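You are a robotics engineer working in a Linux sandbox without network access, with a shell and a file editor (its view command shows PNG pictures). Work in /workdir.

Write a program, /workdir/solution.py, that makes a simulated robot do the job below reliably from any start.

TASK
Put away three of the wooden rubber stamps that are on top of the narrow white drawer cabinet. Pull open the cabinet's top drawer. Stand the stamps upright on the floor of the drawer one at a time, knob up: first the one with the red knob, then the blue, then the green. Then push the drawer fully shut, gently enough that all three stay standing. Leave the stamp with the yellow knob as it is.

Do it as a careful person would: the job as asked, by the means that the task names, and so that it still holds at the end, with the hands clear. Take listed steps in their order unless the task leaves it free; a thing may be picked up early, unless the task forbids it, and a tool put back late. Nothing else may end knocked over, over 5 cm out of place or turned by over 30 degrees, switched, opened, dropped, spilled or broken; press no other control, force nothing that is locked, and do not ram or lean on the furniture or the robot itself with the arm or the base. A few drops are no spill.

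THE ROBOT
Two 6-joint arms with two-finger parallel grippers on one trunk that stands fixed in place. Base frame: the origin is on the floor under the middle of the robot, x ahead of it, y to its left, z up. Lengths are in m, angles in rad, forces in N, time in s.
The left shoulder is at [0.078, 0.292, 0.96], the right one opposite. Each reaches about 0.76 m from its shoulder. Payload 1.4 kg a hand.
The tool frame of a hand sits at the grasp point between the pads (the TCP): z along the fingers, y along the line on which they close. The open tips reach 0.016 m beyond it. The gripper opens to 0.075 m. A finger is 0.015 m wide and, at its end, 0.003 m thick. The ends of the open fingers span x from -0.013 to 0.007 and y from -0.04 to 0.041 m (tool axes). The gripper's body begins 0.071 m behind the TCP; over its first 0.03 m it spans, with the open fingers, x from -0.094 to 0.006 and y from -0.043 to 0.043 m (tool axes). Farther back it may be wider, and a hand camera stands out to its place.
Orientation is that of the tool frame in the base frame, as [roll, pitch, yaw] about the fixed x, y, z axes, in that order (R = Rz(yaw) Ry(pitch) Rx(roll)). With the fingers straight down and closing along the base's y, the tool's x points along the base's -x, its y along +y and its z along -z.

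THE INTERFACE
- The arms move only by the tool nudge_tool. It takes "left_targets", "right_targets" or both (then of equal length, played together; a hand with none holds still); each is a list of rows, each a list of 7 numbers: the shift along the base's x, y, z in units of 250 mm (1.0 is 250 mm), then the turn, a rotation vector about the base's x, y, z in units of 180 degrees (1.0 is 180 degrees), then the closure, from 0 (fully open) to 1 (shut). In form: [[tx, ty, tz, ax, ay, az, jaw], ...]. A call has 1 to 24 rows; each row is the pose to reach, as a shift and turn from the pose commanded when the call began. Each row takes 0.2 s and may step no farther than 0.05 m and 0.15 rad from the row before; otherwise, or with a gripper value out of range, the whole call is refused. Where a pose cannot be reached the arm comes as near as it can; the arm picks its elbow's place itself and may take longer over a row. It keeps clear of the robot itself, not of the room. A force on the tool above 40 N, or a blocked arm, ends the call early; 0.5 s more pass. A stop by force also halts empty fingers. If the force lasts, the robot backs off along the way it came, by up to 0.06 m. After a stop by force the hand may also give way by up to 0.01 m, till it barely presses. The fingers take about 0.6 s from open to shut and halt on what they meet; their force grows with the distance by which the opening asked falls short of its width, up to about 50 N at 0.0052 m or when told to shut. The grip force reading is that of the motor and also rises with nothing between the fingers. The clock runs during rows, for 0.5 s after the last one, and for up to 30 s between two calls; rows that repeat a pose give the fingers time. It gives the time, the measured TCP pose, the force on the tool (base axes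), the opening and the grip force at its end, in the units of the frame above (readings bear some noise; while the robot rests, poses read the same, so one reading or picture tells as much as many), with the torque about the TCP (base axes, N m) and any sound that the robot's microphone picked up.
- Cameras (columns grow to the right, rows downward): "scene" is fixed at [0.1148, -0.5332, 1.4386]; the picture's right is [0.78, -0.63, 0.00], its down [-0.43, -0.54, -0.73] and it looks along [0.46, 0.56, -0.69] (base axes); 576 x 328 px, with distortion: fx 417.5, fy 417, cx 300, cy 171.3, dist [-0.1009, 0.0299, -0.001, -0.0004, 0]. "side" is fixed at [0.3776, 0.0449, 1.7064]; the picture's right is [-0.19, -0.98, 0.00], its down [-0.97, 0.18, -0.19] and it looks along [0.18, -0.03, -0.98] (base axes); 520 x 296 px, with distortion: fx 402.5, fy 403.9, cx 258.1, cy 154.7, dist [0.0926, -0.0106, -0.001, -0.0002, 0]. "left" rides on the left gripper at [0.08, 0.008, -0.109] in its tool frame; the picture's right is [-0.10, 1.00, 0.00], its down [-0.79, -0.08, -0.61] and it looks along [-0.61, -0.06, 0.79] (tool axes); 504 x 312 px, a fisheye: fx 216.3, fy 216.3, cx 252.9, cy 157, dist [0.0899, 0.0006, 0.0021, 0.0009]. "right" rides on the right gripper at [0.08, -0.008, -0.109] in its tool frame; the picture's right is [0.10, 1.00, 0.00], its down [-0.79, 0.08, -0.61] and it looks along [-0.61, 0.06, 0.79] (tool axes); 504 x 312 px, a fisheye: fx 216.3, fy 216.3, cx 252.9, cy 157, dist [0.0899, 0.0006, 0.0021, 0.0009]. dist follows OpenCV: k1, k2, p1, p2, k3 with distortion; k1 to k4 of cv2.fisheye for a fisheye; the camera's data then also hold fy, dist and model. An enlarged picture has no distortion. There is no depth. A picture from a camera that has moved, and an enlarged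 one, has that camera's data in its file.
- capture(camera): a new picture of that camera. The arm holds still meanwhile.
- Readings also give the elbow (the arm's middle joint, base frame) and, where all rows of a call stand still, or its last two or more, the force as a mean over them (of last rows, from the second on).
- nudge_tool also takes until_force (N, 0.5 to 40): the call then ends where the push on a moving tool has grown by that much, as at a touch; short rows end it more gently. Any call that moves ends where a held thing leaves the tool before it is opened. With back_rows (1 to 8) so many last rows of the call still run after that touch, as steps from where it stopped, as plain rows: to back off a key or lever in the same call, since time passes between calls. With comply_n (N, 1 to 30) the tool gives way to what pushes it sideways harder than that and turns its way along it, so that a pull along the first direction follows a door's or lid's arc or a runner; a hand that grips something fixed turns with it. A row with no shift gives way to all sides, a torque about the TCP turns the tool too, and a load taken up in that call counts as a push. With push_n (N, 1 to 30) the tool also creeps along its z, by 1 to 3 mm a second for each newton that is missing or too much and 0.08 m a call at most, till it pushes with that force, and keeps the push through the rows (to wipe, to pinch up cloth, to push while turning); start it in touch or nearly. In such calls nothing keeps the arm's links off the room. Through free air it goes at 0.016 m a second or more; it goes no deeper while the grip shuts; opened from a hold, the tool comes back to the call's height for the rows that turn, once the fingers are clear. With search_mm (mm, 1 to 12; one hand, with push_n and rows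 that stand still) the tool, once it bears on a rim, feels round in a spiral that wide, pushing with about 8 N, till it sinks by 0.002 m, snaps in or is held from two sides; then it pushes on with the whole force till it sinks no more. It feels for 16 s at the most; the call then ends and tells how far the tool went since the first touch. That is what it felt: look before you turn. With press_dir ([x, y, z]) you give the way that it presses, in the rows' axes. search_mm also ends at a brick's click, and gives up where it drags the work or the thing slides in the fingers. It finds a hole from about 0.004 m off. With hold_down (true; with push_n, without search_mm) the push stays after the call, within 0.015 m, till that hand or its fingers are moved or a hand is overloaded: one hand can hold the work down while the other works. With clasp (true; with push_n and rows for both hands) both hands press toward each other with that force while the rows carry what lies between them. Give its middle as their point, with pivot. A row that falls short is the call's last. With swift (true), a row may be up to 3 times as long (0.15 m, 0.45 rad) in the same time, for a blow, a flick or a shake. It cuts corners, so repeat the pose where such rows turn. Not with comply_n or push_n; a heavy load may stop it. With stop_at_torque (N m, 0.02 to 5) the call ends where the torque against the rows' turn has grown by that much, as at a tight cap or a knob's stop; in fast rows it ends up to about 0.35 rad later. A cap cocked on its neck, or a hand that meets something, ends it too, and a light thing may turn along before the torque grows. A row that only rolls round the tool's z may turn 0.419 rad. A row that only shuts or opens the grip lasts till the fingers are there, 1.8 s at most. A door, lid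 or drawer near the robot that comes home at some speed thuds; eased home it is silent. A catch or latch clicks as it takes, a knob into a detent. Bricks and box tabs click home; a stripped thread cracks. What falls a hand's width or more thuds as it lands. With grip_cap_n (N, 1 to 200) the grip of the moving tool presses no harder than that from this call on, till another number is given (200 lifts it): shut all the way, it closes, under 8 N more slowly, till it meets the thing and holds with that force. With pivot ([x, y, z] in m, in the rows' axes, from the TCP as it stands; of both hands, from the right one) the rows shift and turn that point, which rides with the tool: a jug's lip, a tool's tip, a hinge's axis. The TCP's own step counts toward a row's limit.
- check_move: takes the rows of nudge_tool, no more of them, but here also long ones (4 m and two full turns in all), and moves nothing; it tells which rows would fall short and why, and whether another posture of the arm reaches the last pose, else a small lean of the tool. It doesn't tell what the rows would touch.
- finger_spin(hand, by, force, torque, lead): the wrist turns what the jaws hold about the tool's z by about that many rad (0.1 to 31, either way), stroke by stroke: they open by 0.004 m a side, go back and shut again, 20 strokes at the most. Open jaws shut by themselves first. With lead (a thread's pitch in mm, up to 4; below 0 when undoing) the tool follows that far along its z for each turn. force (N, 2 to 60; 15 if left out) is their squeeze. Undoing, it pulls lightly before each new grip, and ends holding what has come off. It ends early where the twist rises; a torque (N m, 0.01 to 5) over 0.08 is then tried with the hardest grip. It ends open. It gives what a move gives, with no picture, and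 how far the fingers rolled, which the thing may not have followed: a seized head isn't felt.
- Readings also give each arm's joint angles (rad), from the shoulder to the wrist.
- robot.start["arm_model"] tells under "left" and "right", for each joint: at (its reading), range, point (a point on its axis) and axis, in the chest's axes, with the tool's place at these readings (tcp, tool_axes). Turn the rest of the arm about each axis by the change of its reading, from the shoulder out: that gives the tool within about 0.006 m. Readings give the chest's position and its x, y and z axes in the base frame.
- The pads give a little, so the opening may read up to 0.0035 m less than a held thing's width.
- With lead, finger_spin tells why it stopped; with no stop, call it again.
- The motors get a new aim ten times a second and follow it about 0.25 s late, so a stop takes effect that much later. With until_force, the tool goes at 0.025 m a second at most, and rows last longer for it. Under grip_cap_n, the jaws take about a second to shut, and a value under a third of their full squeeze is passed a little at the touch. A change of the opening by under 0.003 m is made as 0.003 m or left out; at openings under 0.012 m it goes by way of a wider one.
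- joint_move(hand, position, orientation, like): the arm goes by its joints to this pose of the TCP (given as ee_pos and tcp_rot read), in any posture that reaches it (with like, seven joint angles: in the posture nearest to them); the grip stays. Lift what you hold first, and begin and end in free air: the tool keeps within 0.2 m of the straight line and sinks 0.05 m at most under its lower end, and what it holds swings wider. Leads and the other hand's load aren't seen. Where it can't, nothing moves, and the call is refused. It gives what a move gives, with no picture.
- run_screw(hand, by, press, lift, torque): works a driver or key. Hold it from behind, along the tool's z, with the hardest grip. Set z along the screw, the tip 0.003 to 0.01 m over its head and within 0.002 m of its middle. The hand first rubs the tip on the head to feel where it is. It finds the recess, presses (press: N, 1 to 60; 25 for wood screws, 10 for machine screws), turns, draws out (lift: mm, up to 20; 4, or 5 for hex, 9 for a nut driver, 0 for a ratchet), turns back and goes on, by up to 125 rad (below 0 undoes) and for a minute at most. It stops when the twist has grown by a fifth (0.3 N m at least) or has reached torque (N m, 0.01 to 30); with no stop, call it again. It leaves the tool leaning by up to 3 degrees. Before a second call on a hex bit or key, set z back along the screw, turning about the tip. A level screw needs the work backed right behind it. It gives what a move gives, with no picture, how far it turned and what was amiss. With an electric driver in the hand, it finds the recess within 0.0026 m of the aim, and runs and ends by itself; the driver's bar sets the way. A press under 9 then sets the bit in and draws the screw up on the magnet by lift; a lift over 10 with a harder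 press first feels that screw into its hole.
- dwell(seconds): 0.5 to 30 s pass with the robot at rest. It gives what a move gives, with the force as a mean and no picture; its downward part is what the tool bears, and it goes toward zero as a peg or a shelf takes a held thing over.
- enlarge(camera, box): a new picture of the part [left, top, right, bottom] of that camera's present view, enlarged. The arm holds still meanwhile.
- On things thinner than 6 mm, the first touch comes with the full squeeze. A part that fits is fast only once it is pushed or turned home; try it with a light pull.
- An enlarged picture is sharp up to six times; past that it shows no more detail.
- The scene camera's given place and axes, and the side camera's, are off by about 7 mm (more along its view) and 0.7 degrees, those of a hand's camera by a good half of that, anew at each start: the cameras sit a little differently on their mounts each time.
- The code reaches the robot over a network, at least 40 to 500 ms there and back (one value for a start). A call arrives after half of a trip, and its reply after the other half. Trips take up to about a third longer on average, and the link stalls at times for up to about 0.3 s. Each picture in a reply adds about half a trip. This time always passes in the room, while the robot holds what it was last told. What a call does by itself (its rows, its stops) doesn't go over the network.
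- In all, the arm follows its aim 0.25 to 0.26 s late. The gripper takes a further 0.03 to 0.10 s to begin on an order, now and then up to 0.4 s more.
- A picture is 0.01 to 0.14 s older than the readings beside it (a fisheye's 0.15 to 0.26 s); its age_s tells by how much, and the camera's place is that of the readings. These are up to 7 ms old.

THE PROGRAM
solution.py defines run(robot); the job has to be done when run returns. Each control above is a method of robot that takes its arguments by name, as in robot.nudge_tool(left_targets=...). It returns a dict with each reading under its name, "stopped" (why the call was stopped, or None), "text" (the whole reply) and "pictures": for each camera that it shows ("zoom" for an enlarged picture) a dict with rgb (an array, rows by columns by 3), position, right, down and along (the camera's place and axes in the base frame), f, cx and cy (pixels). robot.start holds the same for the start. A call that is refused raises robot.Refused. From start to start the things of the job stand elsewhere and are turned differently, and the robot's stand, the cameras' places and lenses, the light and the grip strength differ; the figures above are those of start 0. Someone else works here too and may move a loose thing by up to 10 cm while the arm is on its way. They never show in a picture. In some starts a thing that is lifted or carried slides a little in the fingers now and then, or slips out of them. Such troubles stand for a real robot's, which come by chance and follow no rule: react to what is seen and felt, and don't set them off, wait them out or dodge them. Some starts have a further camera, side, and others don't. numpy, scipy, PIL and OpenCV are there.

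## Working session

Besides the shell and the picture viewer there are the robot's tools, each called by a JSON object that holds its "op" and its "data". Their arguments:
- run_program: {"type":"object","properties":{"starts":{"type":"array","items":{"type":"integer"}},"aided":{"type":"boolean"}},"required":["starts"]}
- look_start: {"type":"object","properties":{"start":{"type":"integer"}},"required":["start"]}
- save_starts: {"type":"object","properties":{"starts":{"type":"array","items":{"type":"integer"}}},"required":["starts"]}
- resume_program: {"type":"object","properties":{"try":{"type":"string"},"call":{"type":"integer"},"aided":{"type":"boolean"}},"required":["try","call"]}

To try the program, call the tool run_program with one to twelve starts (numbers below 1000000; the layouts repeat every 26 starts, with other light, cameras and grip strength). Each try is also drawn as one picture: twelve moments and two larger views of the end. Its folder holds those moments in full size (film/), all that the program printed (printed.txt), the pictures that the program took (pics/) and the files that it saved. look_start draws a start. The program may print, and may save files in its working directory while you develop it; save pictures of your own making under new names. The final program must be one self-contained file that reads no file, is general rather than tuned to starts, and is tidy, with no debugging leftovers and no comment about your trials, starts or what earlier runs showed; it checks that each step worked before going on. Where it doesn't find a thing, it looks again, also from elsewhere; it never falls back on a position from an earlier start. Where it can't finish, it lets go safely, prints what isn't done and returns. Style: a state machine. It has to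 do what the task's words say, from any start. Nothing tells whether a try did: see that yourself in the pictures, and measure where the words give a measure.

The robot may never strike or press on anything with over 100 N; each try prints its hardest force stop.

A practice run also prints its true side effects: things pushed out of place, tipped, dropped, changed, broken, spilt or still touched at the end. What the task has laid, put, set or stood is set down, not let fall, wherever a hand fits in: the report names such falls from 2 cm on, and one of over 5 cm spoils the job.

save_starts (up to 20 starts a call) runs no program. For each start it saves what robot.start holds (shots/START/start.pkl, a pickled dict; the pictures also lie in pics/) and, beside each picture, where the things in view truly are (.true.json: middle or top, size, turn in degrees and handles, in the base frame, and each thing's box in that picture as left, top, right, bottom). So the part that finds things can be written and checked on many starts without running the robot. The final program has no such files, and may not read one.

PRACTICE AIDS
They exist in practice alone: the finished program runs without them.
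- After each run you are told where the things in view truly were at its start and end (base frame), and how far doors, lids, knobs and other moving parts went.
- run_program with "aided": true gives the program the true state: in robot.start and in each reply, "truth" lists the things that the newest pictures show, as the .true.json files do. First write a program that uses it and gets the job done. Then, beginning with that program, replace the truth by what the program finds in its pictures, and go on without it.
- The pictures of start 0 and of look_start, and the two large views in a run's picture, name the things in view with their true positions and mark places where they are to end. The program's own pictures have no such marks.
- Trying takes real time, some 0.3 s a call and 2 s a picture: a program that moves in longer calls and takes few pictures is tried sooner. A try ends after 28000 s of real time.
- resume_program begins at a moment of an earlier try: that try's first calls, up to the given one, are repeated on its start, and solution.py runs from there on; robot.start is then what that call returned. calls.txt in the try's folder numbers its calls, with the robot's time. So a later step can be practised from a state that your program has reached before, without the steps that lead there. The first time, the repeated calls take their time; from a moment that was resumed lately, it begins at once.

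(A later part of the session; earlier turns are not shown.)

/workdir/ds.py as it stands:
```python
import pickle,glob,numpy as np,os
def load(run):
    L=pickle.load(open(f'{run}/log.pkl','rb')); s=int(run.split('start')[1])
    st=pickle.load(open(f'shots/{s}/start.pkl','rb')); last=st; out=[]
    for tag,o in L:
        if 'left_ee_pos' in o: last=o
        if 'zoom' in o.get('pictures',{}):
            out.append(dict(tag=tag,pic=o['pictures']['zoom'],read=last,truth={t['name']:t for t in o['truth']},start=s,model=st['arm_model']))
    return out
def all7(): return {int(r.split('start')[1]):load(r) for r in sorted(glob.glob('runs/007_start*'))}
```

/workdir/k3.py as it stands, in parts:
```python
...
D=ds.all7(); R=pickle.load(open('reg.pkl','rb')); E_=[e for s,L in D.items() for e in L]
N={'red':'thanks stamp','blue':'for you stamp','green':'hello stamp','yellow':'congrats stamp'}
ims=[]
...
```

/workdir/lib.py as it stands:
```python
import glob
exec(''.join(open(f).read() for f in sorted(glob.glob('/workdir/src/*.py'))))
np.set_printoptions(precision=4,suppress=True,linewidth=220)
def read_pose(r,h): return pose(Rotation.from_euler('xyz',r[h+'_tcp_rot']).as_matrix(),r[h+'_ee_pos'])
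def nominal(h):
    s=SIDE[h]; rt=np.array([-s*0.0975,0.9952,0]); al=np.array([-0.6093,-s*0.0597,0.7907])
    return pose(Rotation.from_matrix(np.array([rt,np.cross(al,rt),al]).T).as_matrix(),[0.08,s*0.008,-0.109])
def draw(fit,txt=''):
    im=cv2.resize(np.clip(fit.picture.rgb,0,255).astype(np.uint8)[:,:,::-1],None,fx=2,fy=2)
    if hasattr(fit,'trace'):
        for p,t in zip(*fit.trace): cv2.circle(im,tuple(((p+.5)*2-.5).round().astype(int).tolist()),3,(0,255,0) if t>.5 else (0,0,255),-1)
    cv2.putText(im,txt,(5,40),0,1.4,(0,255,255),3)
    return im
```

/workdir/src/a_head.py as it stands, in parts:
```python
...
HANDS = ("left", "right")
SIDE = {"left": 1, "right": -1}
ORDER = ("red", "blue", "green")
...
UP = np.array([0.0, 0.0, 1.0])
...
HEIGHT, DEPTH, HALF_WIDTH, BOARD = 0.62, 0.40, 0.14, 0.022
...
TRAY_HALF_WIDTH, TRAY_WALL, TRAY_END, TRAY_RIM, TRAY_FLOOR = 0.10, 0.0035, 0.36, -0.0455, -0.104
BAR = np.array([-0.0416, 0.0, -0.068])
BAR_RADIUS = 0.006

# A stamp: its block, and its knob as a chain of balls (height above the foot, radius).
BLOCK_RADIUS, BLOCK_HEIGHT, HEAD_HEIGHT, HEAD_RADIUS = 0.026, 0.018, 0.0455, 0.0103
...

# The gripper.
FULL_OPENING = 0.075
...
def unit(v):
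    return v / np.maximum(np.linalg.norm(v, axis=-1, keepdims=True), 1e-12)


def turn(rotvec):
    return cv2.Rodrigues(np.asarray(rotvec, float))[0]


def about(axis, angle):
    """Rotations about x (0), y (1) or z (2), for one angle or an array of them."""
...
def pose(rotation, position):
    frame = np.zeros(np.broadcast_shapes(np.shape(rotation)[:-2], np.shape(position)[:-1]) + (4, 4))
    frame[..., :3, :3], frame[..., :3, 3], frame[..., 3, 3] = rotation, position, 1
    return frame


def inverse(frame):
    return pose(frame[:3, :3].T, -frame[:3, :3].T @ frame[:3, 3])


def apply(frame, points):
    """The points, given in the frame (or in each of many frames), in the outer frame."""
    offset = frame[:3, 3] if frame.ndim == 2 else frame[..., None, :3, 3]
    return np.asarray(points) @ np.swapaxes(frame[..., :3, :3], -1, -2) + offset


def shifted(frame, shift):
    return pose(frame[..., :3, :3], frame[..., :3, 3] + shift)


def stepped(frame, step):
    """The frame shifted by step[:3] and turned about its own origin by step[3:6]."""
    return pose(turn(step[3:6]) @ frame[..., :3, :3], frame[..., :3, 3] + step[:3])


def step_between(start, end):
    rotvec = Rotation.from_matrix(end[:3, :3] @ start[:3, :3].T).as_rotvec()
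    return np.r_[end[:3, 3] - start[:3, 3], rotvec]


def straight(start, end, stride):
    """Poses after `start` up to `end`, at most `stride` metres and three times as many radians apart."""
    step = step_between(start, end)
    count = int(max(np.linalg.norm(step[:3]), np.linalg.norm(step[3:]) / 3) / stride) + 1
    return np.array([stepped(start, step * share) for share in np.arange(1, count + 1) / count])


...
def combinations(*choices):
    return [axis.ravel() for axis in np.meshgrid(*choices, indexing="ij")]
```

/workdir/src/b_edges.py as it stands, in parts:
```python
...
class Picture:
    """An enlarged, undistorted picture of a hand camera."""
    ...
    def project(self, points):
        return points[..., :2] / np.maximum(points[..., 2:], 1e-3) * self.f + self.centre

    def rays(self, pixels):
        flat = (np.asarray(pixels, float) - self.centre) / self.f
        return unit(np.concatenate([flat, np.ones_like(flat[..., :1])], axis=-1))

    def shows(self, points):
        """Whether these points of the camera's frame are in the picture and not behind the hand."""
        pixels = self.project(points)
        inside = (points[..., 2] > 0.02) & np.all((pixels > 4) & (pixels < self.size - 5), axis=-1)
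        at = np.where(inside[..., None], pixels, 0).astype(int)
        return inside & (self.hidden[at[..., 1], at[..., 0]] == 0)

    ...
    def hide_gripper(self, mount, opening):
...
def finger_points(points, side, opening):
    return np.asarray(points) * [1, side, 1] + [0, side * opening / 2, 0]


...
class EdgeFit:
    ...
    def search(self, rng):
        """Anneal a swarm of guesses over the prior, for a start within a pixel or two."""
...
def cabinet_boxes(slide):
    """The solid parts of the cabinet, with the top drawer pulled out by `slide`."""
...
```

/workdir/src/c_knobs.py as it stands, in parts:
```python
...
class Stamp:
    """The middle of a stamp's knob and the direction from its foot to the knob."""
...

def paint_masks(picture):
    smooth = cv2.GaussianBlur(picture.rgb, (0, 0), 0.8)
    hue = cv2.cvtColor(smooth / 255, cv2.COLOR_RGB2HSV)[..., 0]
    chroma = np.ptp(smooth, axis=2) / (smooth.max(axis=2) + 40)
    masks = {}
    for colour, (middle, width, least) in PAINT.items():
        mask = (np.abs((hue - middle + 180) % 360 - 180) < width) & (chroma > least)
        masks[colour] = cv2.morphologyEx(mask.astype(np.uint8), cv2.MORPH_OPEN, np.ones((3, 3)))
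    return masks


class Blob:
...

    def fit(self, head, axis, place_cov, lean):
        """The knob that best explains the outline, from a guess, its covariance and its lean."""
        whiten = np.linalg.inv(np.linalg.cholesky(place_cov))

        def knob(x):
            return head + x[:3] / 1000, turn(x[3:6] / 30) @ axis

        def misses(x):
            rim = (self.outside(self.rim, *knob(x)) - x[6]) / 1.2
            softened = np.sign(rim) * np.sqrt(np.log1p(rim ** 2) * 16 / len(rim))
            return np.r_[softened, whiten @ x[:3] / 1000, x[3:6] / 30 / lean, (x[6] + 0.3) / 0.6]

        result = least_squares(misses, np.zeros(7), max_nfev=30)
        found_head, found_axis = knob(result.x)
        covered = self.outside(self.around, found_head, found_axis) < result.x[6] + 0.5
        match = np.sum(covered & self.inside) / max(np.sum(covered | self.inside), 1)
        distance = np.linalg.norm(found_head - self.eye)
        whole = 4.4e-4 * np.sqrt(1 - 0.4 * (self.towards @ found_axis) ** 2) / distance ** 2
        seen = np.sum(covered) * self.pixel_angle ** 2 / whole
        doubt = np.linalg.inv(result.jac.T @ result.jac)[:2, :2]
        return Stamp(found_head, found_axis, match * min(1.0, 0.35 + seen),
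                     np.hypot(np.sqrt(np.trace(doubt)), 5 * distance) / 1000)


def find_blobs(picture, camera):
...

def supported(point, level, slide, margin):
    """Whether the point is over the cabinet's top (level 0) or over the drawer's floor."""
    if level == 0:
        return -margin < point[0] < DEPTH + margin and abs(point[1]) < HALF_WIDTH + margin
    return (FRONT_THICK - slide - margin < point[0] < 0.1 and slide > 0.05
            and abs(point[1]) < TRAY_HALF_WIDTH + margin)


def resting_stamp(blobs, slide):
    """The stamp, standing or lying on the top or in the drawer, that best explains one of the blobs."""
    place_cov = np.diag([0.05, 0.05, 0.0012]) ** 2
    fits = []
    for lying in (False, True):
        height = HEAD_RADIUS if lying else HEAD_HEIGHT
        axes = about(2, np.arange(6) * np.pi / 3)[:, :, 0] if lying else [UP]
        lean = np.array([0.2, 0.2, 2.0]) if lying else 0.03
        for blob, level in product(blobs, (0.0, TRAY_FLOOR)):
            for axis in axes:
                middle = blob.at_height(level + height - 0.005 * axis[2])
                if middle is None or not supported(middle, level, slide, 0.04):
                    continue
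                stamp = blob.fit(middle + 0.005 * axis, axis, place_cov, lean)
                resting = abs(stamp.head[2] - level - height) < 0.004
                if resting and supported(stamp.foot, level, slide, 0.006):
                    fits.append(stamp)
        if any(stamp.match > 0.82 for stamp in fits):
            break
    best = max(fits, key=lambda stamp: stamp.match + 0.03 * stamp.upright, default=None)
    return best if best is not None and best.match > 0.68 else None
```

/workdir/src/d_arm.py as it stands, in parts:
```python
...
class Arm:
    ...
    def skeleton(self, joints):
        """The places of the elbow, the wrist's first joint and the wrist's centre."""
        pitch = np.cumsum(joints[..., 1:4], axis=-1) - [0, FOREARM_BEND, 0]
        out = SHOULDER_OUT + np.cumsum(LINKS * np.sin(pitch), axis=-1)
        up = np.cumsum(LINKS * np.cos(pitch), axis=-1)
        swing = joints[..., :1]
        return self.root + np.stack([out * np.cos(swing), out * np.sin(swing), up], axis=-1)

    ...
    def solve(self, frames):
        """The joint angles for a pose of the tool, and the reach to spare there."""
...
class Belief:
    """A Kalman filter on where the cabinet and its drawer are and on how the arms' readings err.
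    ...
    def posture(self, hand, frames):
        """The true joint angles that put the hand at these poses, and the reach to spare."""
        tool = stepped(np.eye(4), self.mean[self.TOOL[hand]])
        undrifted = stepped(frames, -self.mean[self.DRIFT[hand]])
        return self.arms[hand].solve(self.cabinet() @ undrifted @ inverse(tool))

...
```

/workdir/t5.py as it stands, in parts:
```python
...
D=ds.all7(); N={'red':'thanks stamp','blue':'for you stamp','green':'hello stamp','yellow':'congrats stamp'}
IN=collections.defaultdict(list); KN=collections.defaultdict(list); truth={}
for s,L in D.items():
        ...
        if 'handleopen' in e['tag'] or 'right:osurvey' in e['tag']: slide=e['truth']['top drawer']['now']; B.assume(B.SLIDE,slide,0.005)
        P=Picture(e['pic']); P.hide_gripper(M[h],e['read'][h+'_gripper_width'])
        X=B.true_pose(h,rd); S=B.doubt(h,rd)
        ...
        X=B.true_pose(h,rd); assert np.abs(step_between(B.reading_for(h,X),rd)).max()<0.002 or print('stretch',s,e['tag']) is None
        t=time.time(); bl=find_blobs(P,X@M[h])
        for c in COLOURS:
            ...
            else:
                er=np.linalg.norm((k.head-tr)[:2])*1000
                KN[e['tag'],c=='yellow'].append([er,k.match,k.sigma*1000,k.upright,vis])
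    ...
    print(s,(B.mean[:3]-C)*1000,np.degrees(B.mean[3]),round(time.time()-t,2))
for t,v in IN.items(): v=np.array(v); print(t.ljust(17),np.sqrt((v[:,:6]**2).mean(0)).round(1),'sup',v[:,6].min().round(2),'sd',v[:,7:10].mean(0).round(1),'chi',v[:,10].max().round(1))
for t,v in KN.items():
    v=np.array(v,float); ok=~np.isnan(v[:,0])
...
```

View /workdir/v/a.png

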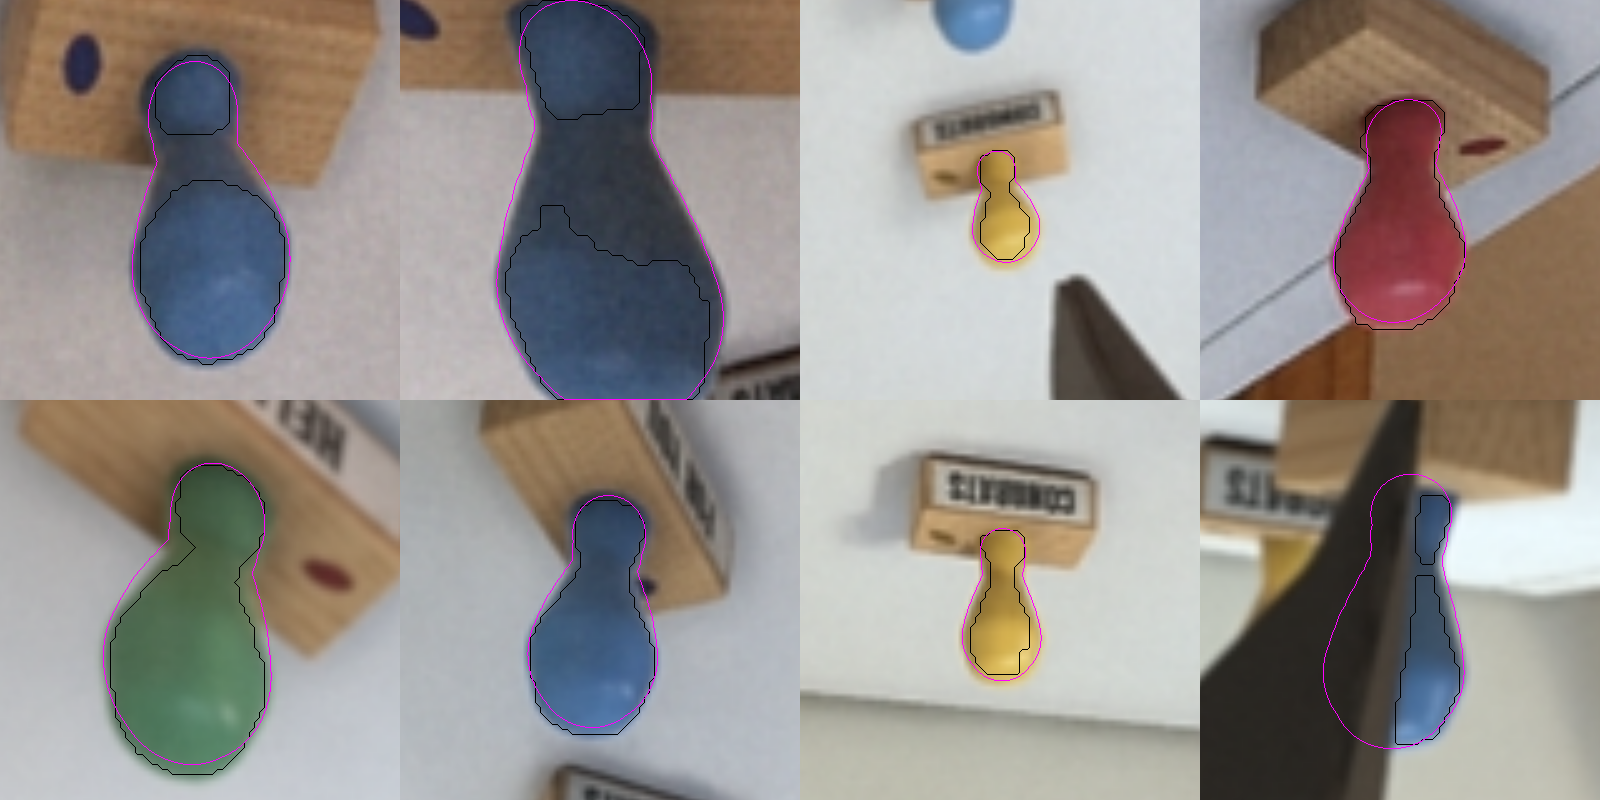

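```bash
cd /workdir; python3 - <<'E'
s=open('src/a_head.py').read()
a=s.index('# A stamp:');b=s.index('# The gripper.')
s=s[:a]+'''# A stamp: its block, the stem and the head of its knob as rings (height above the foot, radius),
# and the knobs' paints (hue, its tolerance, least chroma).
BLOCK_RADIUS, BLOCK_HEIGHT, HEAD_HEIGHT, HEAD_RADIUS = 0.026, 0.018, 0.0455, 0.0103
STEM_RINGS = [(0.018, 0.0066), (0.029, 0.0053)]
HEAD_RINGS = [(0.029, 0.0053), (0.038, 0.0088), (0.045, 0.0105), (0.053, 0.0082), (0.056, 0.004)]
PAINT = {"red": (356, 15, 0.27), "blue": (213, 18, 0.2), "green": (137, 45, 0.13),
         "yellow": (45, 8, 0.37)}

'''+s[b:]
open('src/a_head.py','w').write(s)
s=open('src/c_knobs.py').read()
a=s.index('def paint_masks');b=s.index('def supported')
s=s[:a]+'''COMPASS = about(2, np.arange(36) * np.pi / 18)[:, :, 0]


def rings(profile, head, axis):
    across = unit(np.cross(axis, UP if abs(axis[2]) < 0.7 else [1.0, 0, 0]))
    circle = COMPASS[::2, :2] @ [across, np.cross(axis, across)]
    return np.vstack([head + (height - HEAD_HEIGHT) * axis + radius * circle
                      for height, radius in profile])


class Paints:
    """Which pixels of a picture show each knob's paint, and which show wood."""

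    def __init__(self, picture, camera):
        self.picture, self.camera = picture, camera
        smooth = cv2.GaussianBlur(picture.rgb, (0, 0), 0.8)
        hue = cv2.cvtColor(smooth / 255, cv2.COLOR_RGB2HSV)[..., 0]
        self.value = smooth.max(axis=2)
        chroma = np.ptp(smooth, axis=2) / (self.value + 40)
        self.masks = {}
        for colour, (middle, width, least) in PAINT.items():
            mask = (np.abs((hue - middle + 180) % 360 - 180) < width) & (chroma > least)
            self.masks[colour] = cv2.morphologyEx(mask.astype(np.uint8), cv2.MORPH_OPEN, np.ones((3, 3)))
        self.wood = (np.abs(hue - 30) < 18) & (chroma > 0.15)
        self.covered = (picture.hidden > 0) | np.any([self.masks[colour] for colour in ORDER], axis=0)

    def pixels(self, points):
        return self.picture.project(apply(inverse(self.camera), points))

    def blobs(self, colour):
        others = np.max([self.masks[other] for other in ORDER if other != colour], axis=0)
        unknown = np.maximum(self.picture.hidden, cv2.dilate(others, np.ones((5, 5))))
        unknown[[0, 1, -2, -1], :] = unknown[:, [0, 1, -2, -1]] = 1
        outlines = cv2.findContours(self.masks[colour], cv2.RETR_EXTERNAL, cv2.CHAIN_APPROX_NONE)[0]
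        found = [Blob(self, self.masks[colour], outline[:, 0], unknown) for outline in outlines
                 if 60 < cv2.contourArea(outline) < 12000]
        return [blob for blob in found if len(blob.rim) >= 12]

    def block_seen(self, head, axis):
        """From 0 to 1, how well wood shows where this knob's block has to be."""
        core = rings([(height, 0.009) for height in (0.005, 0.011, 0.017)], head, axis)
        core = core[self.picture.shows(apply(inverse(self.camera), core))]
        columns, rows = np.rint(self.pixels(core)).astype(int).T
        free = ~self.covered[rows, columns]
        return min(1.0, (np.sum(self.wood[rows, columns] & free) + 2) / (0.35 * np.sum(free) + 2))


class Blob:
    """A patch of one paint in a picture, to be explained as a knob."""

    def __init__(self, paints, mask, outline, unknown):
        self.paints, self.eye = paints, paints.camera[:3, 3]
        left, top, width, height = cv2.boundingRect(outline)
        pad, self.stride = max(width, height), max(1, max(width, height) // 24)
        columns, rows = combinations(
            np.arange(max(left - pad, 0), min(left + width + pad, mask.shape[1]), self.stride),
            np.arange(max(top - pad, 0), min(top + height + pad, mask.shape[0]), self.stride))
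        known = (unknown[rows, columns] == 0) | (mask[rows, columns] > 0)
        columns, rows = columns[known], rows[known]
        self.around, self.painted = np.c_[columns, rows], mask[rows, columns] > 0
        shade = paints.value[rows, columns] / np.median(paints.value[rows, columns][self.painted])
        self.shaded = ~self.painted & ~paints.wood[rows, columns] & (np.abs(shade - 0.75) < 0.25)
        rim = outline[::max(1, len(outline) // 80)]
        self.rim = rim[unknown[rim[:, 1], rim[:, 0]] == 0]
        self.towards = paints.camera[:3, :3] @ paints.picture.rays(outline.mean(axis=0))

    def outside(self, pixels, head, axis):
        """How far each pixel lies outside the knob's outline."""
        heights = pixels @ COMPASS[:, :2].T
        limits = [np.max(self.paints.pixels(rings(profile, head, axis)) @ COMPASS[:, :2].T, axis=0)
                  for profile in (STEM_RINGS, HEAD_RINGS)]
        return np.minimum(*[np.max(heights - limit, axis=1) for limit in limits])

    def at_height(self, height):
        """Where the line of sight meets a level plane, or None."""
        reach = (height - self.eye[2]) / self.towards[2]
        return self.eye + reach * self.towards if 0.04 < reach < 0.8 else None

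    def fit(self, head, axis, place_sigma, lean):
        """The knob that best explains the outline, from a guess and how far that may be off."""
        def knob(x):
            return head + x[:3] / 1000, turn(x[3:6] / 30) @ axis

        def misses(x):
            rim = (self.outside(self.rim, *knob(x)) - x[6]) / softness
            softened = np.sign(rim) * np.sqrt(np.log1p(rim ** 2) * 16 / len(rim))
            return np.r_[softened, x[:3] / 1000 / place_sigma, x[3:6] / 30 / lean, (x[6] + 0.7) / 0.5]

        x = np.zeros(7)
        for softness in (3.0, 1.0):
            result = least_squares(misses, x, ftol=1e-3, diff_step=None, max_nfev=15)
            x = result.x
        head, axis = knob(x)
        inside = self.outside(self.around, head, axis) < x[6] + 0.5
        agreed = np.sum(inside & self.painted) + 0.6 * np.sum(inside & self.shaded)
        overlap = agreed / max(np.sum(inside | self.painted), 1)
        distance = np.linalg.norm(head - self.eye)
        seen = np.sum(inside) * (self.stride * distance / self.paints.picture.f) ** 2 / 4.4e-4
        match = overlap * min(1.0, 0.3 + seen) * (0.75 + 0.25 * self.paints.block_seen(head, axis))
        doubt = np.linalg.inv(result.jac.T @ result.jac)[:2, :2]
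        return Stamp(head, axis, match, np.hypot(np.sqrt(np.trace(doubt)), 5 * distance) / 1000)


'''+s[b:]
s=s.replace(", diff_step=None","")
s=s.replace("place_cov = np.diag([0.05, 0.05, 0.0012]) ** 2","place_sigma = np.array([0.05, 0.05, 0.0012])").replace("axis, place_cov, lean)","axis, place_sigma, lean)")
s=s.replace("axes = about(2, np.arange(6) * np.pi / 3)[:, :, 0] if lying else [UP]","axes = COMPASS[::6] if lying else [UP]")
s=s.replace("0.03 * stamp.upright","0.05 * stamp.upright")
open('src/c_knobs.py','w').write(s)
s=open('t5.py').read()
s=s.replace("bl=find_blobs(P,X@M[h])","pa=Paints(P,X@M[h])").replace("bl[c]","pa.blobs(c)").replace("for t,v in IN.items()","if 0:\n for t,v in IN.items()")
s=s.replace("        t=time.time(); pa","        if not any(k in e['tag'] for k in('far','survey','pre')): continue\n        t=time.time(); pa")
s=s.replace("er=np.linalg","BI.append((k.head-tr)[:2]) if k.upright and 'survey' in e['tag'] else 0; er=np.linalg").replace("truth={}","BI=[]")+"print(np.mean(BI,0),np.std(BI,0))\n"
open('t5.py','w').write(s)
E
export OMP_NUM_THREADS=1; time python3 t5.py
```

```text
1 [-0.0561 -5.0715 -0.1991] -0.4730098191423931 0.64
10 [ 8.7816 -3.569  -0.4774] -0.2376719829562668 0.59
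15 [-4.0382 -7.6132  0.2138] -0.44671697671219185 0.61
21 [-0.7087 -7.885  -0.7215] -0.8768218017189442 0.52
26 [7.1179 8.7897 0.4037] 1.3193391133476515 0.56
3 [-16.8015  -5.1114  -1.1212] -0.8872201119413614 0.59
6 [ 1.3396 -5.7457 -0.3316] -0.6818591043306197 0.55
8 left:far yellow 49.5 Stamp(head=array([0.1879, 0.0004, 0.0103]), axis=array([-0.692 , -0.7219, -0.0039]), match=np.float64(0.8695652173913043), sigma=np.float64(0.0037684184369504888))
8 left:survey yellow 72.3 Stamp(head=array([ 0.2081, -0.0191,  0.0104]), axis=array([0.9966, 0.0823, 0.0066]), match=np.float64(0.6987179487179487), sigma=np.float64(0.003434091556559949))
8 left:pre yellow 171.0 Stamp(head=array([ 0.2781, -0.0987,  0.0106]), axis=array([ 0.5778, -0.8123, -0.0795]), match=np.float64(0.7523219814241486), sigma=np.float64(0.00664819523152834))
8 left:osurvey yellow 60.4 Stamp(head=array([ 0.1971, -0.0142,  0.0103]), axis=array([0.9995, 0.0277, 0.0146]), match=np.float64(0.7184873949579832), sigma=np.float64(0.003468562621211261))
8 [ -8.619  -10.4622  -0.6698] -1.9493506865797348 0.81
('left:far', False) vis 24 found 24 err 3.0 4.5 match 0.95 0.92 sig 3.0
('left:far', True) vis 8 found 8 err 7.6 49.5 match 0.87 0.8 sig 3.7
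('left:survey', False) vis 24 found 24 err 2.5 3.5 match 0.96 0.92 sig 2.3
('left:survey', True) vis 8 found 8 err 11.0 72.3 match 0.88 0.7 sig 3.3
('left:pre', False) vis 20 found 20 err 4.3 7.3 match 0.95 0.83 sig 3.3
('left:pre', True) vis 8 found 8 err 24.3 171.0 match 0.88 0.75 sig 5.5
('right:far', False) vis 23 found 23 err 3.3 4.9 match 0.95 0.89 sig 3.1
('right:far', True) vis 8 found 7 err 1.7 2.9 match 0.85 0.77 sig 3.7
('right:survey', False) vis 24 found 24 err 2.6 3.4 match 0.96 0.94 sig 2.4
('right:survey', True) vis 8 found 8 err 2.1 3.6 match 0.89 0.85 sig 3.4
('right:pre', False) vis 19 found 20 err 3.6 6.0 match 0.96 0.94 sig 3.8
('right:pre', True) vis 7 found 8 err 3.5 5.0 match 0.88 0.86 sig 5.7
('right:osurvey', False) vis 24 found 24 err 2.6 3.7 match 0.96 0.93 sig 2.5
('right:osurvey', True) vis 8 found 8 err 1.7 2.7 match 0.87 0.83 sig 3.3
('left:osurvey', False) vis 24 found 24 err 2.0 3.1 match 0.96 0.92 sig 2.5
('left:osurvey', True) vis 8 found 8 err 8.8 60.4 match 0.87 0.72 sig 3.4
[ 0.0022 -0.0001] [0.0007 0.0007]
real	0m41.687s
user	0m40.830s
sys	0m0.559s
```

```bash
cd /workdir; cat > k4.py <<'E'
from lib import *
import ds,pickle
D=ds.all7(); R=pickle.load(open('reg.pkl','rb')); E_=[e for s,L in D.items() for e in L]
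N={'red':'thanks stamp','blue':'for you stamp','green':'hello stamp'}
A=[]
for e,r in zip(E_,R):
    if r['sup']<0.7 or not any(k in e['tag'] for k in('survey','pre','above')): continue
    P=Picture(e['pic']); P.hide_gripper(r['M'],e['read'][r['h']+'_gripper_width']); cam=r['true']@r['M']; pa=Paints(P,cam)
    for c in N:
        if N[c] not in e['truth']: continue
        tr=np.array(e['truth'][N[c]]['centre'])-r['C']; tr[2]=HEAD_HEIGHT
        for b in pa.blobs(c):
            if b.towards@unit(tr-b.eye)<0.997: continue
            k=b.fit(tr,UP,np.array([1e-4,1e-4,0.01]),0.01)
            d=tr-b.eye
            if k.match>0.9: A.append([-d[2]/np.hypot(*d[:2]),k.head[2]-tr[2],np.linalg.norm(d),ORDER.index(c)])
A=np.array(A)
for lo,hi in((-1,.15),(.15,.5),(.5,.9),(.9,2)):
    for c in range(3):
        m=(A[:,0]>lo)&(A[:,0]<hi)&(A[:,3]==c); print(lo,hi,c,m.sum(),A[m,:3].mean(0),A[m,1].std().round(4))
E
python3 k4.py 2>&1 | grep -v Warn
```

```text
-1 0.15 0 7 [0.0138 0.0005 0.2715] 0.0005
-1 0.15 1 4 [0.0126 0.0003 0.2295] 0.0003
-1 0.15 2 7 [0.0199 0.0002 0.2487] 0.0002
0.15 0.5 0 5 [0.3219 0.0008 0.2315] 0.0006
0.15 0.5 1 6 [0.2947 0.0015 0.2401] 0.0009
0.15 0.5 2 6 [0.3639 0.0018 0.2062] 0.0014
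0.5 0.9 0 30 [0.7103 0.0016 0.3242] 0.0006
0.5 0.9 1 27 [0.7501 0.0021 0.3114] 0.0005
0.5 0.9 2 30 [0.7147 0.0015 0.3235] 0.0006
0.9 2 0 1 [0.908  0.0013 0.3199] 0.0
0.9 2 1 5 [0.9413 0.0011 0.2828] 0.0007
0.9 2 2 2 [0.9666 0.002  0.3109] 0.0002
```

```bash
cd /workdir; python3 - <<'E'
s=open('src/a_head.py').read()
s=s.replace('BAR = np.array([-0.0416, 0.0, -0.068])','BAR = np.array([-0.041, 0.0, -0.068])')
open('src/a_head.py','w').write(s)
E
cat > src/e_plan.py <<'E'


# ---------------------------------------------------------------- room to move

# The work table beside the cabinet, the things on it, and the walls.
FURNISHINGS = [((-0.5, 0.185, -0.62), (0.6, 1.0, 0.125)), ((-0.13, 0.205, 0.1), (0.6, 1.0, 0.16)),
               ((0.03, 0.215, 0.1), (0.6, 1.0, 0.26)), ((DEPTH, -1.0, -0.62), (1.0, 1.0, 1.0))]
# The robot's own stand, in the base frame.
STAND = [((-0.3, -0.4, 0.0), (0.13, 0.4, 0.92))]
FINGER_SECTIONS = np.array([
    [0.015, -0.008, 0.003], [0.006, -0.015, 0.005], [-0.005, -0.024, 0.007], [-0.017, -0.035, 0.010],
    [-0.031, -0.051, 0.016], [-0.047, -0.069, 0.022], [-0.065, -0.090, 0.028]])
HAND_BALLS = np.array(
    [[x, y, z, 0.012] for x in (-0.004, -0.044, -0.084) for y in (-0.04, -0.014, 0.014, 0.04)
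     for z in (-0.08, -0.1)]
    + [[-0.044, 0, z, 0.04] for z in (-0.125, -0.165)]
    + [[x, 0, -0.12, 0.01] for x in (0.02, 0.04, 0.06)])
CAMERA_RADIUS = 0.018
LINK_RADIUS = 0.04


def hand_balls(hand, opening):
    """The gripper and its camera as balls (x, y, z, radius) in the tool frame."""
    finger = [point for z, back, thick in FINGER_SECTIONS
              for point in ([0.006, 0, z], [0.006, thick, z], [back / 2, thick / 2, z], [back, 0.002, z])]
    fingers = np.vstack([finger_points(finger, side, opening) for side in (-1, 1)])
    camera = [0.085, 0.008 * SIDE[hand], -0.115, CAMERA_RADIUS]
    return np.vstack([np.c_[fingers, np.zeros(len(fingers))], HAND_BALLS, camera])


def stamp_balls(stamp):
    block = rings([(0.0, BLOCK_RADIUS), (BLOCK_HEIGHT, BLOCK_RADIUS)], stamp.head, stamp.axis)
    return np.vstack([np.c_[block, np.zeros(len(block))], [*stamp.head, HEAD_RADIUS]])


def box_distance(points, boxes):
    nearest = np.full(points.shape[:-1], np.inf)
    for low, high in boxes:
        beyond = np.maximum(np.subtract(low, points), points - high)
        distance = np.linalg.norm(np.maximum(beyond, 0), axis=-1) + np.minimum(beyond.max(axis=-1), 0)
        nearest = np.minimum(nearest, distance)
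    return nearest


def stamp_distance(points, stamp):
    offset = points - stamp.foot
    along = offset @ stamp.axis
    across = np.sqrt(np.maximum(np.sum(offset ** 2, axis=-1) - along ** 2, 0))
    parts = ((BLOCK_RADIUS, BLOCK_HEIGHT), (HEAD_RADIUS, HEAD_HEIGHT + HEAD_RADIUS))
    return np.minimum(*[np.hypot(np.maximum(across - radius, 0),
                                 np.maximum(np.maximum(along - top, -along), 0))
                        for radius, top in parts])


def aim(heading, tilt):
    """The fingers lean forward by `tilt` from straight down, and close on a level line."""
    return about(2, heading) @ about(1, -tilt) @ np.diag([-1.0, 1, -1])


def bar_aim(hand, pitch, lean):
    """The fingers straddle the handle's bar, pitched about it and leaning from the arm's side."""
    side = SIDE[hand]
    across = np.array([[0, side, 0], [side, 0, 0], [0, 0, -1.0]])
    return about(1, -pitch) @ about(0, -side * lean) @ across


def backed(frames, distance, rise=0.0):
    """The poses drawn back along the fingers, and more steeply with `rise`."""
    return shifted(frames, distance * unit(rise * UP - frames[..., :3, 2]))


class Space:
    """How freely one hand, open by so much and with a stamp in it or none, can take up poses."""

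    def __init__(self, belief, hand, opening, stamps, held=None, slide=None):
        self.belief, self.hand, self.stamps = belief, hand, stamps
        self.balls = hand_balls(hand, opening)
        if held is not None:
            self.balls = np.vstack([self.balls, stamp_balls(held)])
        self.boxes = cabinet_boxes(belief.slide if slide is None else slide) + FURNISHINGS

    def ease(self, frames):
        """From 0 (out of reach, or below) to 1, how comfortably the arm takes up each pose."""
        joints, spare = self.belief.posture(self.hand, frames)
        read = joints - self.belief.mean[Belief.JOINTS[self.hand]]
        arm = self.belief.arms[self.hand]
        leeway = np.minimum(arm.leeway(joints), arm.leeway(read))
        return np.minimum(np.minimum((spare - 0.002) / 0.025, (leeway - 0.04) / 0.25), 1)

    def clearance(self, frames):
        """For each pose, the least distance from the hand or the arm to anything else."""
        cabinet = self.belief.cabinet()
        joints = self.belief.posture(self.hand, frames)[0]
        mix = np.array([[0.75, 0.25, 0], [0.5, 0.5, 0], [0.25, 0.75, 0], [0, 1, 0], [0, 0.5, 0.5]])
        links = apply(inverse(cabinet), mix @ self.belief.arms[self.hand].skeleton(joints))
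        points = np.concatenate([apply(frames, self.balls[:, :3]), links], axis=-2)
        distance = np.minimum(box_distance(points, self.boxes), box_distance(apply(cabinet, points), STAND))
        for stamp in self.stamps:
            distance = np.minimum(distance, stamp_distance(points, stamp))
        return np.min(distance - np.r_[self.balls[:, 3], [LINK_RADIUS] * len(mix)], axis=-1)

    def merit(self, paths, roomy):
        """Up to 1 for each path (a row of poses) that is in easy reach and `roomy` clear; below 0 if unfit."""
        ease = self.ease(paths).min(axis=-1)
        room = np.full(ease.shape, -1.0)
        if np.any(ease > 0):
            room[ease > 0] = np.minimum((self.clearance(paths[ease > 0]).min(axis=-1) - 0.002) / roomy, 1)
        worse = np.minimum(ease, room)
        return np.where(worse > 0, (2 * worse + ease + room) / 4, worse)

    def route(self, start, goal, margin):
        """The corners of a way from `start` to `goal` that keeps `margin` clear where it can, or None."""
        ends = self.clearance(np.array([start, goal]))
        best, least = None, np.inf
        for corners in self.ways(start, goal):
            legs = zip([start] + corners, corners)
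            frames = np.vstack([straight(first, last, 0.012) for first, last in legs])
            places = frames[:, :3, 3]
            length = np.sum(np.linalg.norm(np.diff(np.vstack([start[:3, 3], places]), axis=0), axis=1))
            if length > least or self.ease(frames).min() < min(-0.05, self.ease(start) - 0.05):
                continue
            wanted = np.minimum(margin, np.minimum(
                ends[0] + 0.2 * np.linalg.norm(places - start[:3, 3], axis=1),
                ends[1] + 0.2 * np.linalg.norm(places - goal[:3, 3], axis=1)))
            clearance = self.clearance(frames)
            cost = length + 0.01 * len(corners) + 40 * max(np.max(wanted - clearance), 0)
            if cost < least and clearance.min() > min(0.002, ends.min() - 0.002):
                best, least = corners, cost
        return best

    @staticmethod
    def ways(start, goal):
        yield [goal]
        for back, rise, aside in product((0, 0.04), (0, 0.02, 0.05, 0.09, 0.15, 0.22), (0, -0.04, 0.04)):
            first, last = backed(start, back), goal
            level = max(first[2, 3], last[2, 3]) + rise
            over_first, over_last = (shifted(end, (level - end[2, 3]) * UP) for end in (first, last))
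            halfway = stepped(over_first, step_between(over_first, over_last) / 2)
            corners = [start, first, over_first, *([shifted(halfway, [0, aside, 0])] if aside else []),
                       over_last, goal]
            yield [corner for before, corner in zip(corners, corners[1:])
                   if np.abs(corner - before).max() > 1e-6]
E
cat > probe.py <<'E'
def run(robot):
    st=robot.start
    arms={h:Arm(st['arm_model'][h],st['chest position']) for h in HANDS}
    def rp(r,h): return pose(Rotation.from_euler('xyz',r[h+'_tcp_rot']).as_matrix(),r[h+'_ee_pos'])
    def row(a,b): s=step_between(a,b); return [*map(float,s[:3]/.25),*map(float,s[3:]/np.pi),0.5]
    o=robot.nudge_tool(left_targets=[[0,0.075*i,0.02*i,0,0,0,0] for i in range(1,11)])
    here=rp(o,'right'); out=[]
    import pickle
    for z,y in((0.552,0.03),(0.552,-0.02),(0.552,0.08),(0.75,0.0),(0.85,0.0)):
      for phi in(20,5,-10):
        for lam in(10,30):
            R=bar_aim('right',np.radians(phi),np.radians(lam)) if z<0.6 else aim(np.radians(lam),np.radians(phi))
            xs=np.arange(0.36,0.13,-0.01)
            G=[pose(R,[x,y,z]) for x in xs]
            try: t=robot.check_move(right_targets=[row(here,g) for g in G])['text']
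            except robot.Refused as e: t='REF '+str(e)
            out.append((z,y,phi,lam,G,t))
    pickle.dump(out,open('probe.pkl','wb'))
    print(out[0][-1],out[3][-1])
E
cat src/*.py probe.py > solution.py
```

```text
(no output)
```

{"op": "run_program", "data": {"starts": [1], "aided": true}}

```text
start 1: the program ran to its end; ended at 18 s after 31 calls; force stops 0; side effects: none; picture: runs/008_start1/film.png
truly, at the start (base frame, m): top drawer middle [0.665, 0.08, 0.537], slid to 0.0 (shut 0.0, open 0.315); thanks stamp middle [0.584, 0.161, 0.648], turned 114.0 degrees; for you stamp middle [0.603, 0.081, 0.648], turned 163.0 degrees; hello stamp middle [0.618, -0.013, 0.648], turned -8.0 degrees; green-backed scouring sponge middle [0.48, 0.325, 0.756]; paint brush middle [0.53, 0.396, 0.745], turned 3.0 degrees; wooden gift tag middle [0.36, 0.455, 0.741], turned -85.0 degrees; paint pot lid middle [0.62, 0.335, 0.776], turned -90.0 degrees; paint pot middle [0.62, 0.335, 0.76], turned -90.0 degrees; wooden plaque middle [0.49, 0.485, 0.743], turned -86.0 degrees; wooden gift tag middle [0.365, 0.55, 0.741], turned -96.0 degrees; rinsing jar middle [0.72, 0.335, 0.782], turned -90.0 degrees; gold ink pad lid middle [0.69, 0.467, 0.755], turned to -0.0 degrees (shut 0.0, open 120.0); eraser middle [0.5, 0.61, 0.745], turned -22.0 degrees; gold ink pad middle [0.694, 0.467, 0.746], turned -90.0 degrees; cup of clean water middle [0.787, 0.388, 0.77], turned -90.0 degrees
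truly, at the end (base frame, m): top drawer middle [0.665, 0.08, 0.537], slid to 0.0 (shut 0.0, open 0.315); thanks stamp middle [0.584, 0.161, 0.648], turned 114.0 degrees; for you stamp middle [0.603, 0.081, 0.648], turned 163.0 degrees; hello stamp middle [0.618, -0.013, 0.648], turned -8.0 degrees; wooden gift tag middle [0.36, 0.455, 0.741], turned -85.0 degrees; wooden plaque middle [0.49, 0.485, 0.743], turned -86.0 degrees; wooden gift tag middle [0.365, 0.55, 0.741], turned -96.0 degrees; green-backed scouring sponge middle [0.48, 0.325, 0.756]; paint brush middle [0.53, 0.396, 0.745], turned 3.0 degrees; eraser middle [0.5, 0.61, 0.745], turned -22.0 degrees; glue stick cap middle [0.505, 0.685, 0.816], turned -90.0 degrees; paper folding stick middle [0.385, 0.675, 0.743], turned -4.0 degrees; glue stick middle [0.505, 0.685, 0.778], turned -90.0 degrees; paint pot lid middle [0.62, 0.335, 0.776], turned -90.0 degrees; paint pot middle [0.62, 0.335, 0.76], turned -90.0 degrees; gold ink pad lid middle [0.69, 0.467, 0.755], turned to -0.0 degrees (shut 0.0, open 120.0)
truly, parts that move: top drawer slides from 0 (shut) to 315 (open) mm: 0 at the start, 0 to 0 on the way, 0 at the end; gold ink pad lid turns from 0 (shut) to 120 (open) degrees: -0 at the start, -0 to -0 on the way, -0 at the end
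right hand would fall short: row 10, 11, 12, 13, 14, 15, 16, 17, 18, 19, 20, 21, 22, 23 (row 10: the arm would meet the robot's body; short by 0.008 m and 0.0 rad; no clear posture reaches the last pose from here) right hand would fall short: row 14, 15, 16, 17, 18, 19, 20, 21, 22, 23 (row 14: the arm would meet the robot's body; short by 0.012 m and 0.0 rad; no clear posture reaches the last pose from here)
```

```bash
cd /workdir; cat > p1.py <<'E'
from lib import *
import pickle,re
st=pickle.load(open('shots/1/start.pkl','rb')); A=Arm(st['arm_model']['right'],st['chest position'])
for z,y,phi,lam,G,t in pickle.load(open('runs/008_start1/probe.pkl','rb')):
    m=re.search(r'\(row (\d+): ([^;]*)',t)
    if not m: print(z,y,phi,lam,t[:40]); continue
    g=G[int(m[1])-1]; q,sp=A.solve(g); sk=A.skeleton(q)
    print(z,y,phi,lam,'x',g[0,3].round(2),m[2][-12:],'J4',sk[1].round(3),'W',sk[2].round(3),'cam',apply(g,[0.085,0,-0.115]).round(3),'sp',sp.round(3),q.round(2))
E
python3 p1.py
```

```text
0.552 0.03 20 10 x 0.27 robot's body J4 [0.202 0.024 0.784] W [0.211 0.044 0.713] cam [ 0.236 -0.074  0.645] sp 0.139 [ 1.16  1.33  1.74 -0.24  1.81 -0.48]
0.552 0.03 20 30 x 0.28 robot's body J4 [ 0.202 -0.052  0.768] W [ 0.223 -0.015  0.708] cam [ 0.26  -0.101  0.606] sp 0.189 [ 1.05  1.34  2.01 -0.83  1.58 -0.62]
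0.552 0.03 5 10 x 0.22 robot's body J4 [0.2   0.031 0.795] W [0.205 0.044 0.723] cam [ 0.211 -0.074  0.65 ] sp 0.139 [ 1.17  1.29  1.74 -0.09  1.58 -0.41]
0.552 0.03 5 30 x 0.23 robot's body J4 [ 0.198 -0.046  0.782] W [ 0.216 -0.015  0.717] cam [ 0.225 -0.101  0.609] sp 0.194 [ 1.07  1.29  2.03 -0.68  1.4  -0.48]
0.552 0.03 -10 10 x 0.18 robot's body J4 [0.207 0.038 0.794] W [0.21  0.044 0.721] cam [ 0.197 -0.074  0.649] sp 0.13 [ 1.16  1.31  1.69  0.05  1.34 -0.38]
0.552 0.03 -10 30 x 0.19 robot's body J4 [ 0.205 -0.04   0.784] W [ 0.219 -0.015  0.715] cam [ 0.2   -0.101  0.608] sp 0.188 [ 1.06  1.28  2.   -0.55  1.19 -0.38]
0.552 -0.02 20 10 x 0.27 robot's body J4 [ 0.201 -0.026  0.783] W [ 0.211 -0.006  0.713] cam [ 0.236 -0.124  0.645] sp 0.179 [ 1.1   1.29  1.96 -0.43  1.79 -0.54]
0.552 -0.02 20 30 x 0.28 robot's body J4 [ 0.199 -0.1    0.768] W [ 0.223 -0.065  0.708] cam [ 0.26  -0.151  0.606] sp 0.222 [ 0.96  1.35  2.17 -1.    1.53 -0.69]
0.552 -0.02 5 10 x 0.23 robot's body J4 [ 0.208 -0.018  0.795] W [ 0.215 -0.006  0.723] cam [ 0.221 -0.124  0.65 ] sp 0.175 [ 1.09  1.25  1.94 -0.24  1.57 -0.49]
0.552 -0.02 5 30 x 0.24 robot's body J4 [ 0.206 -0.093  0.783] W [ 0.226 -0.065  0.717] cam [ 0.235 -0.151  0.609] sp 0.223 [ 0.96  1.29  2.18 -0.8   1.34 -0.58]
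0.552 -0.02 -10 10 x 0.18 robot's body J4 [ 0.207 -0.011  0.795] W [ 0.21  -0.006  0.721] cam [ 0.197 -0.124  0.649] sp 0.17 [ 1.1   1.26  1.91 -0.11  1.34 -0.45]
0.552 -0.02 -10 30 x 0.19 robot's body J4 [ 0.204 -0.087  0.785] W [ 0.219 -0.065  0.715] cam [ 0.2   -0.151  0.608] sp 0.221 [ 0.98  1.28  2.17 -0.67  1.15 -0.47]
0.552 0.08 20 10 x 0.27 robot's body J4 [0.204 0.074 0.784] W [0.211 0.094 0.713] cam [ 0.236 -0.024  0.645] sp 0.097 [ 1.2   1.4   1.48 -0.04  1.83 -0.44]
0.552 0.08 20 30 x 0.27 robot's body J4 [ 0.195 -0.004  0.768] W [0.213 0.035 0.708] cam [ 0.25  -0.051  0.606] sp 0.156 [ 1.14  1.36  1.84 -0.67  1.63 -0.54]
0.552 0.08 5 10 x 0.22 robot's body J4 [0.2   0.081 0.795] W [0.205 0.094 0.723] cam [ 0.211 -0.024  0.65 ] sp 0.096 [ 1.22  1.37  1.48  0.1   1.59 -0.36]
0.552 0.08 5 30 x 0.23 robot's body J4 [0.2   0.002 0.782] W [0.216 0.035 0.717] cam [ 0.225 -0.051  0.609] sp 0.156 [ 1.14  1.31  1.84 -0.52  1.43 -0.42]
0.552 0.08 -10 10 x 0.36 is stretched J4 [0.387 0.091 0.796] W [0.388 0.092 0.722] cam [ 0.377 -0.024  0.649] sp -0.003 [ 0.87  1.89  0.24  0.98  1.33 -0.68]
0.552 0.08 -10 30 x 0.19 robot's body J4 [0.206 0.007 0.783] W [0.219 0.035 0.715] cam [ 0.2   -0.051  0.608] sp 0.15 [ 1.13  1.32  1.81 -0.41  1.21 -0.32]
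0.75 0.0 20 10 x 0.29 robot's body J4 [ 0.264 -0.018  0.993] W [ 0.275 -0.003  0.921] cam [ 0.173 -0.021  0.829] sp 0.187 [0.95 0.62 2.   0.27 1.81 0.74]
0.75 0.0 20 30 x 0.28 robot's body J4 [ 0.253 -0.027  0.992] W [ 0.267 -0.008  0.921] cam [ 0.177 -0.06   0.829] sp 0.2 [0.96 0.59 2.06 0.17 1.71 0.41]
0.75 0.0 5 10 x 0.26 robot's body J4 [0.286 0.001 0.993] W [0.289 0.005 0.92 ] cam [ 0.167 -0.016  0.857] sp 0.158 [0.93 0.7  1.85 0.53 1.63 0.75]
0.75 0.0 5 30 x 0.25 robot's body J4 [0.272 0.01  0.993] W [0.275 0.015 0.92 ] cam [ 0.168 -0.047  0.857] sp 0.159 [0.97 0.69 1.85 0.51 1.61 0.45]
0.75 0.0 -10 10 x 0.17 robot's body J4 [0.245 0.02  0.98 ] W [0.241 0.013 0.906] cam [ 0.107 -0.011  0.878] sp 0.166 [1.05 0.71 1.89 0.65 1.44 0.86]
0.75 0.0 -10 30 x 0.19 robot's body J4 [0.258 0.046 0.979] W [0.253 0.036 0.906] cam [ 0.135 -0.032  0.878] sp 0.137 [1.05 0.79 1.73 0.76 1.48 0.52]
0.85 0.0 20 10 x 0.17 robot's body J4 [ 0.151 -0.014  1.094] W [ 0.155 -0.003  1.021] cam [ 0.053 -0.021  0.929] sp 0.206 [1.26 0.23 2.09 0.65 1.88 1.06]
0.85 0.0 20 30 x 0.19 robot's body J4 [ 0.169 -0.027  1.092] W [ 0.177 -0.008  1.021] cam [ 0.087 -0.06   0.929] sp 0.212 [1.19 0.21 2.12 0.53 1.78 0.64]
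0.85 0.0 5 10 x 0.17 robot's body J4 [0.197 0.002 1.093] W [0.199 0.005 1.02 ] cam [ 0.077 -0.016  0.957] sp 0.177 [1.14 0.34 1.95 0.8  1.64 0.97]
0.85 0.0 5 30 x 0.18 robot's body J4 [0.203 0.01  1.093] W [0.205 0.015 1.02 ] cam [ 0.098 -0.047  0.957] sp 0.168 [1.14 0.37 1.9  0.8  1.62 0.61]
0.85 0.0 -10 10 x 0.17 robot's body J4 [0.245 0.02  1.08 ] W [0.241 0.013 1.006] cam [ 0.107 -0.011  0.978] sp 0.147 [1.05 0.49 1.79 0.98 1.44 0.86]
0.85 0.0 -10 30 x 0.19 robot's body J4 [0.258 0.046 1.079] W [0.253 0.036 1.006] cam [ 0.135 -0.032  0.978] sp 0.119 [1.05 0.59 1.63 1.07 1.48 0.52]
```

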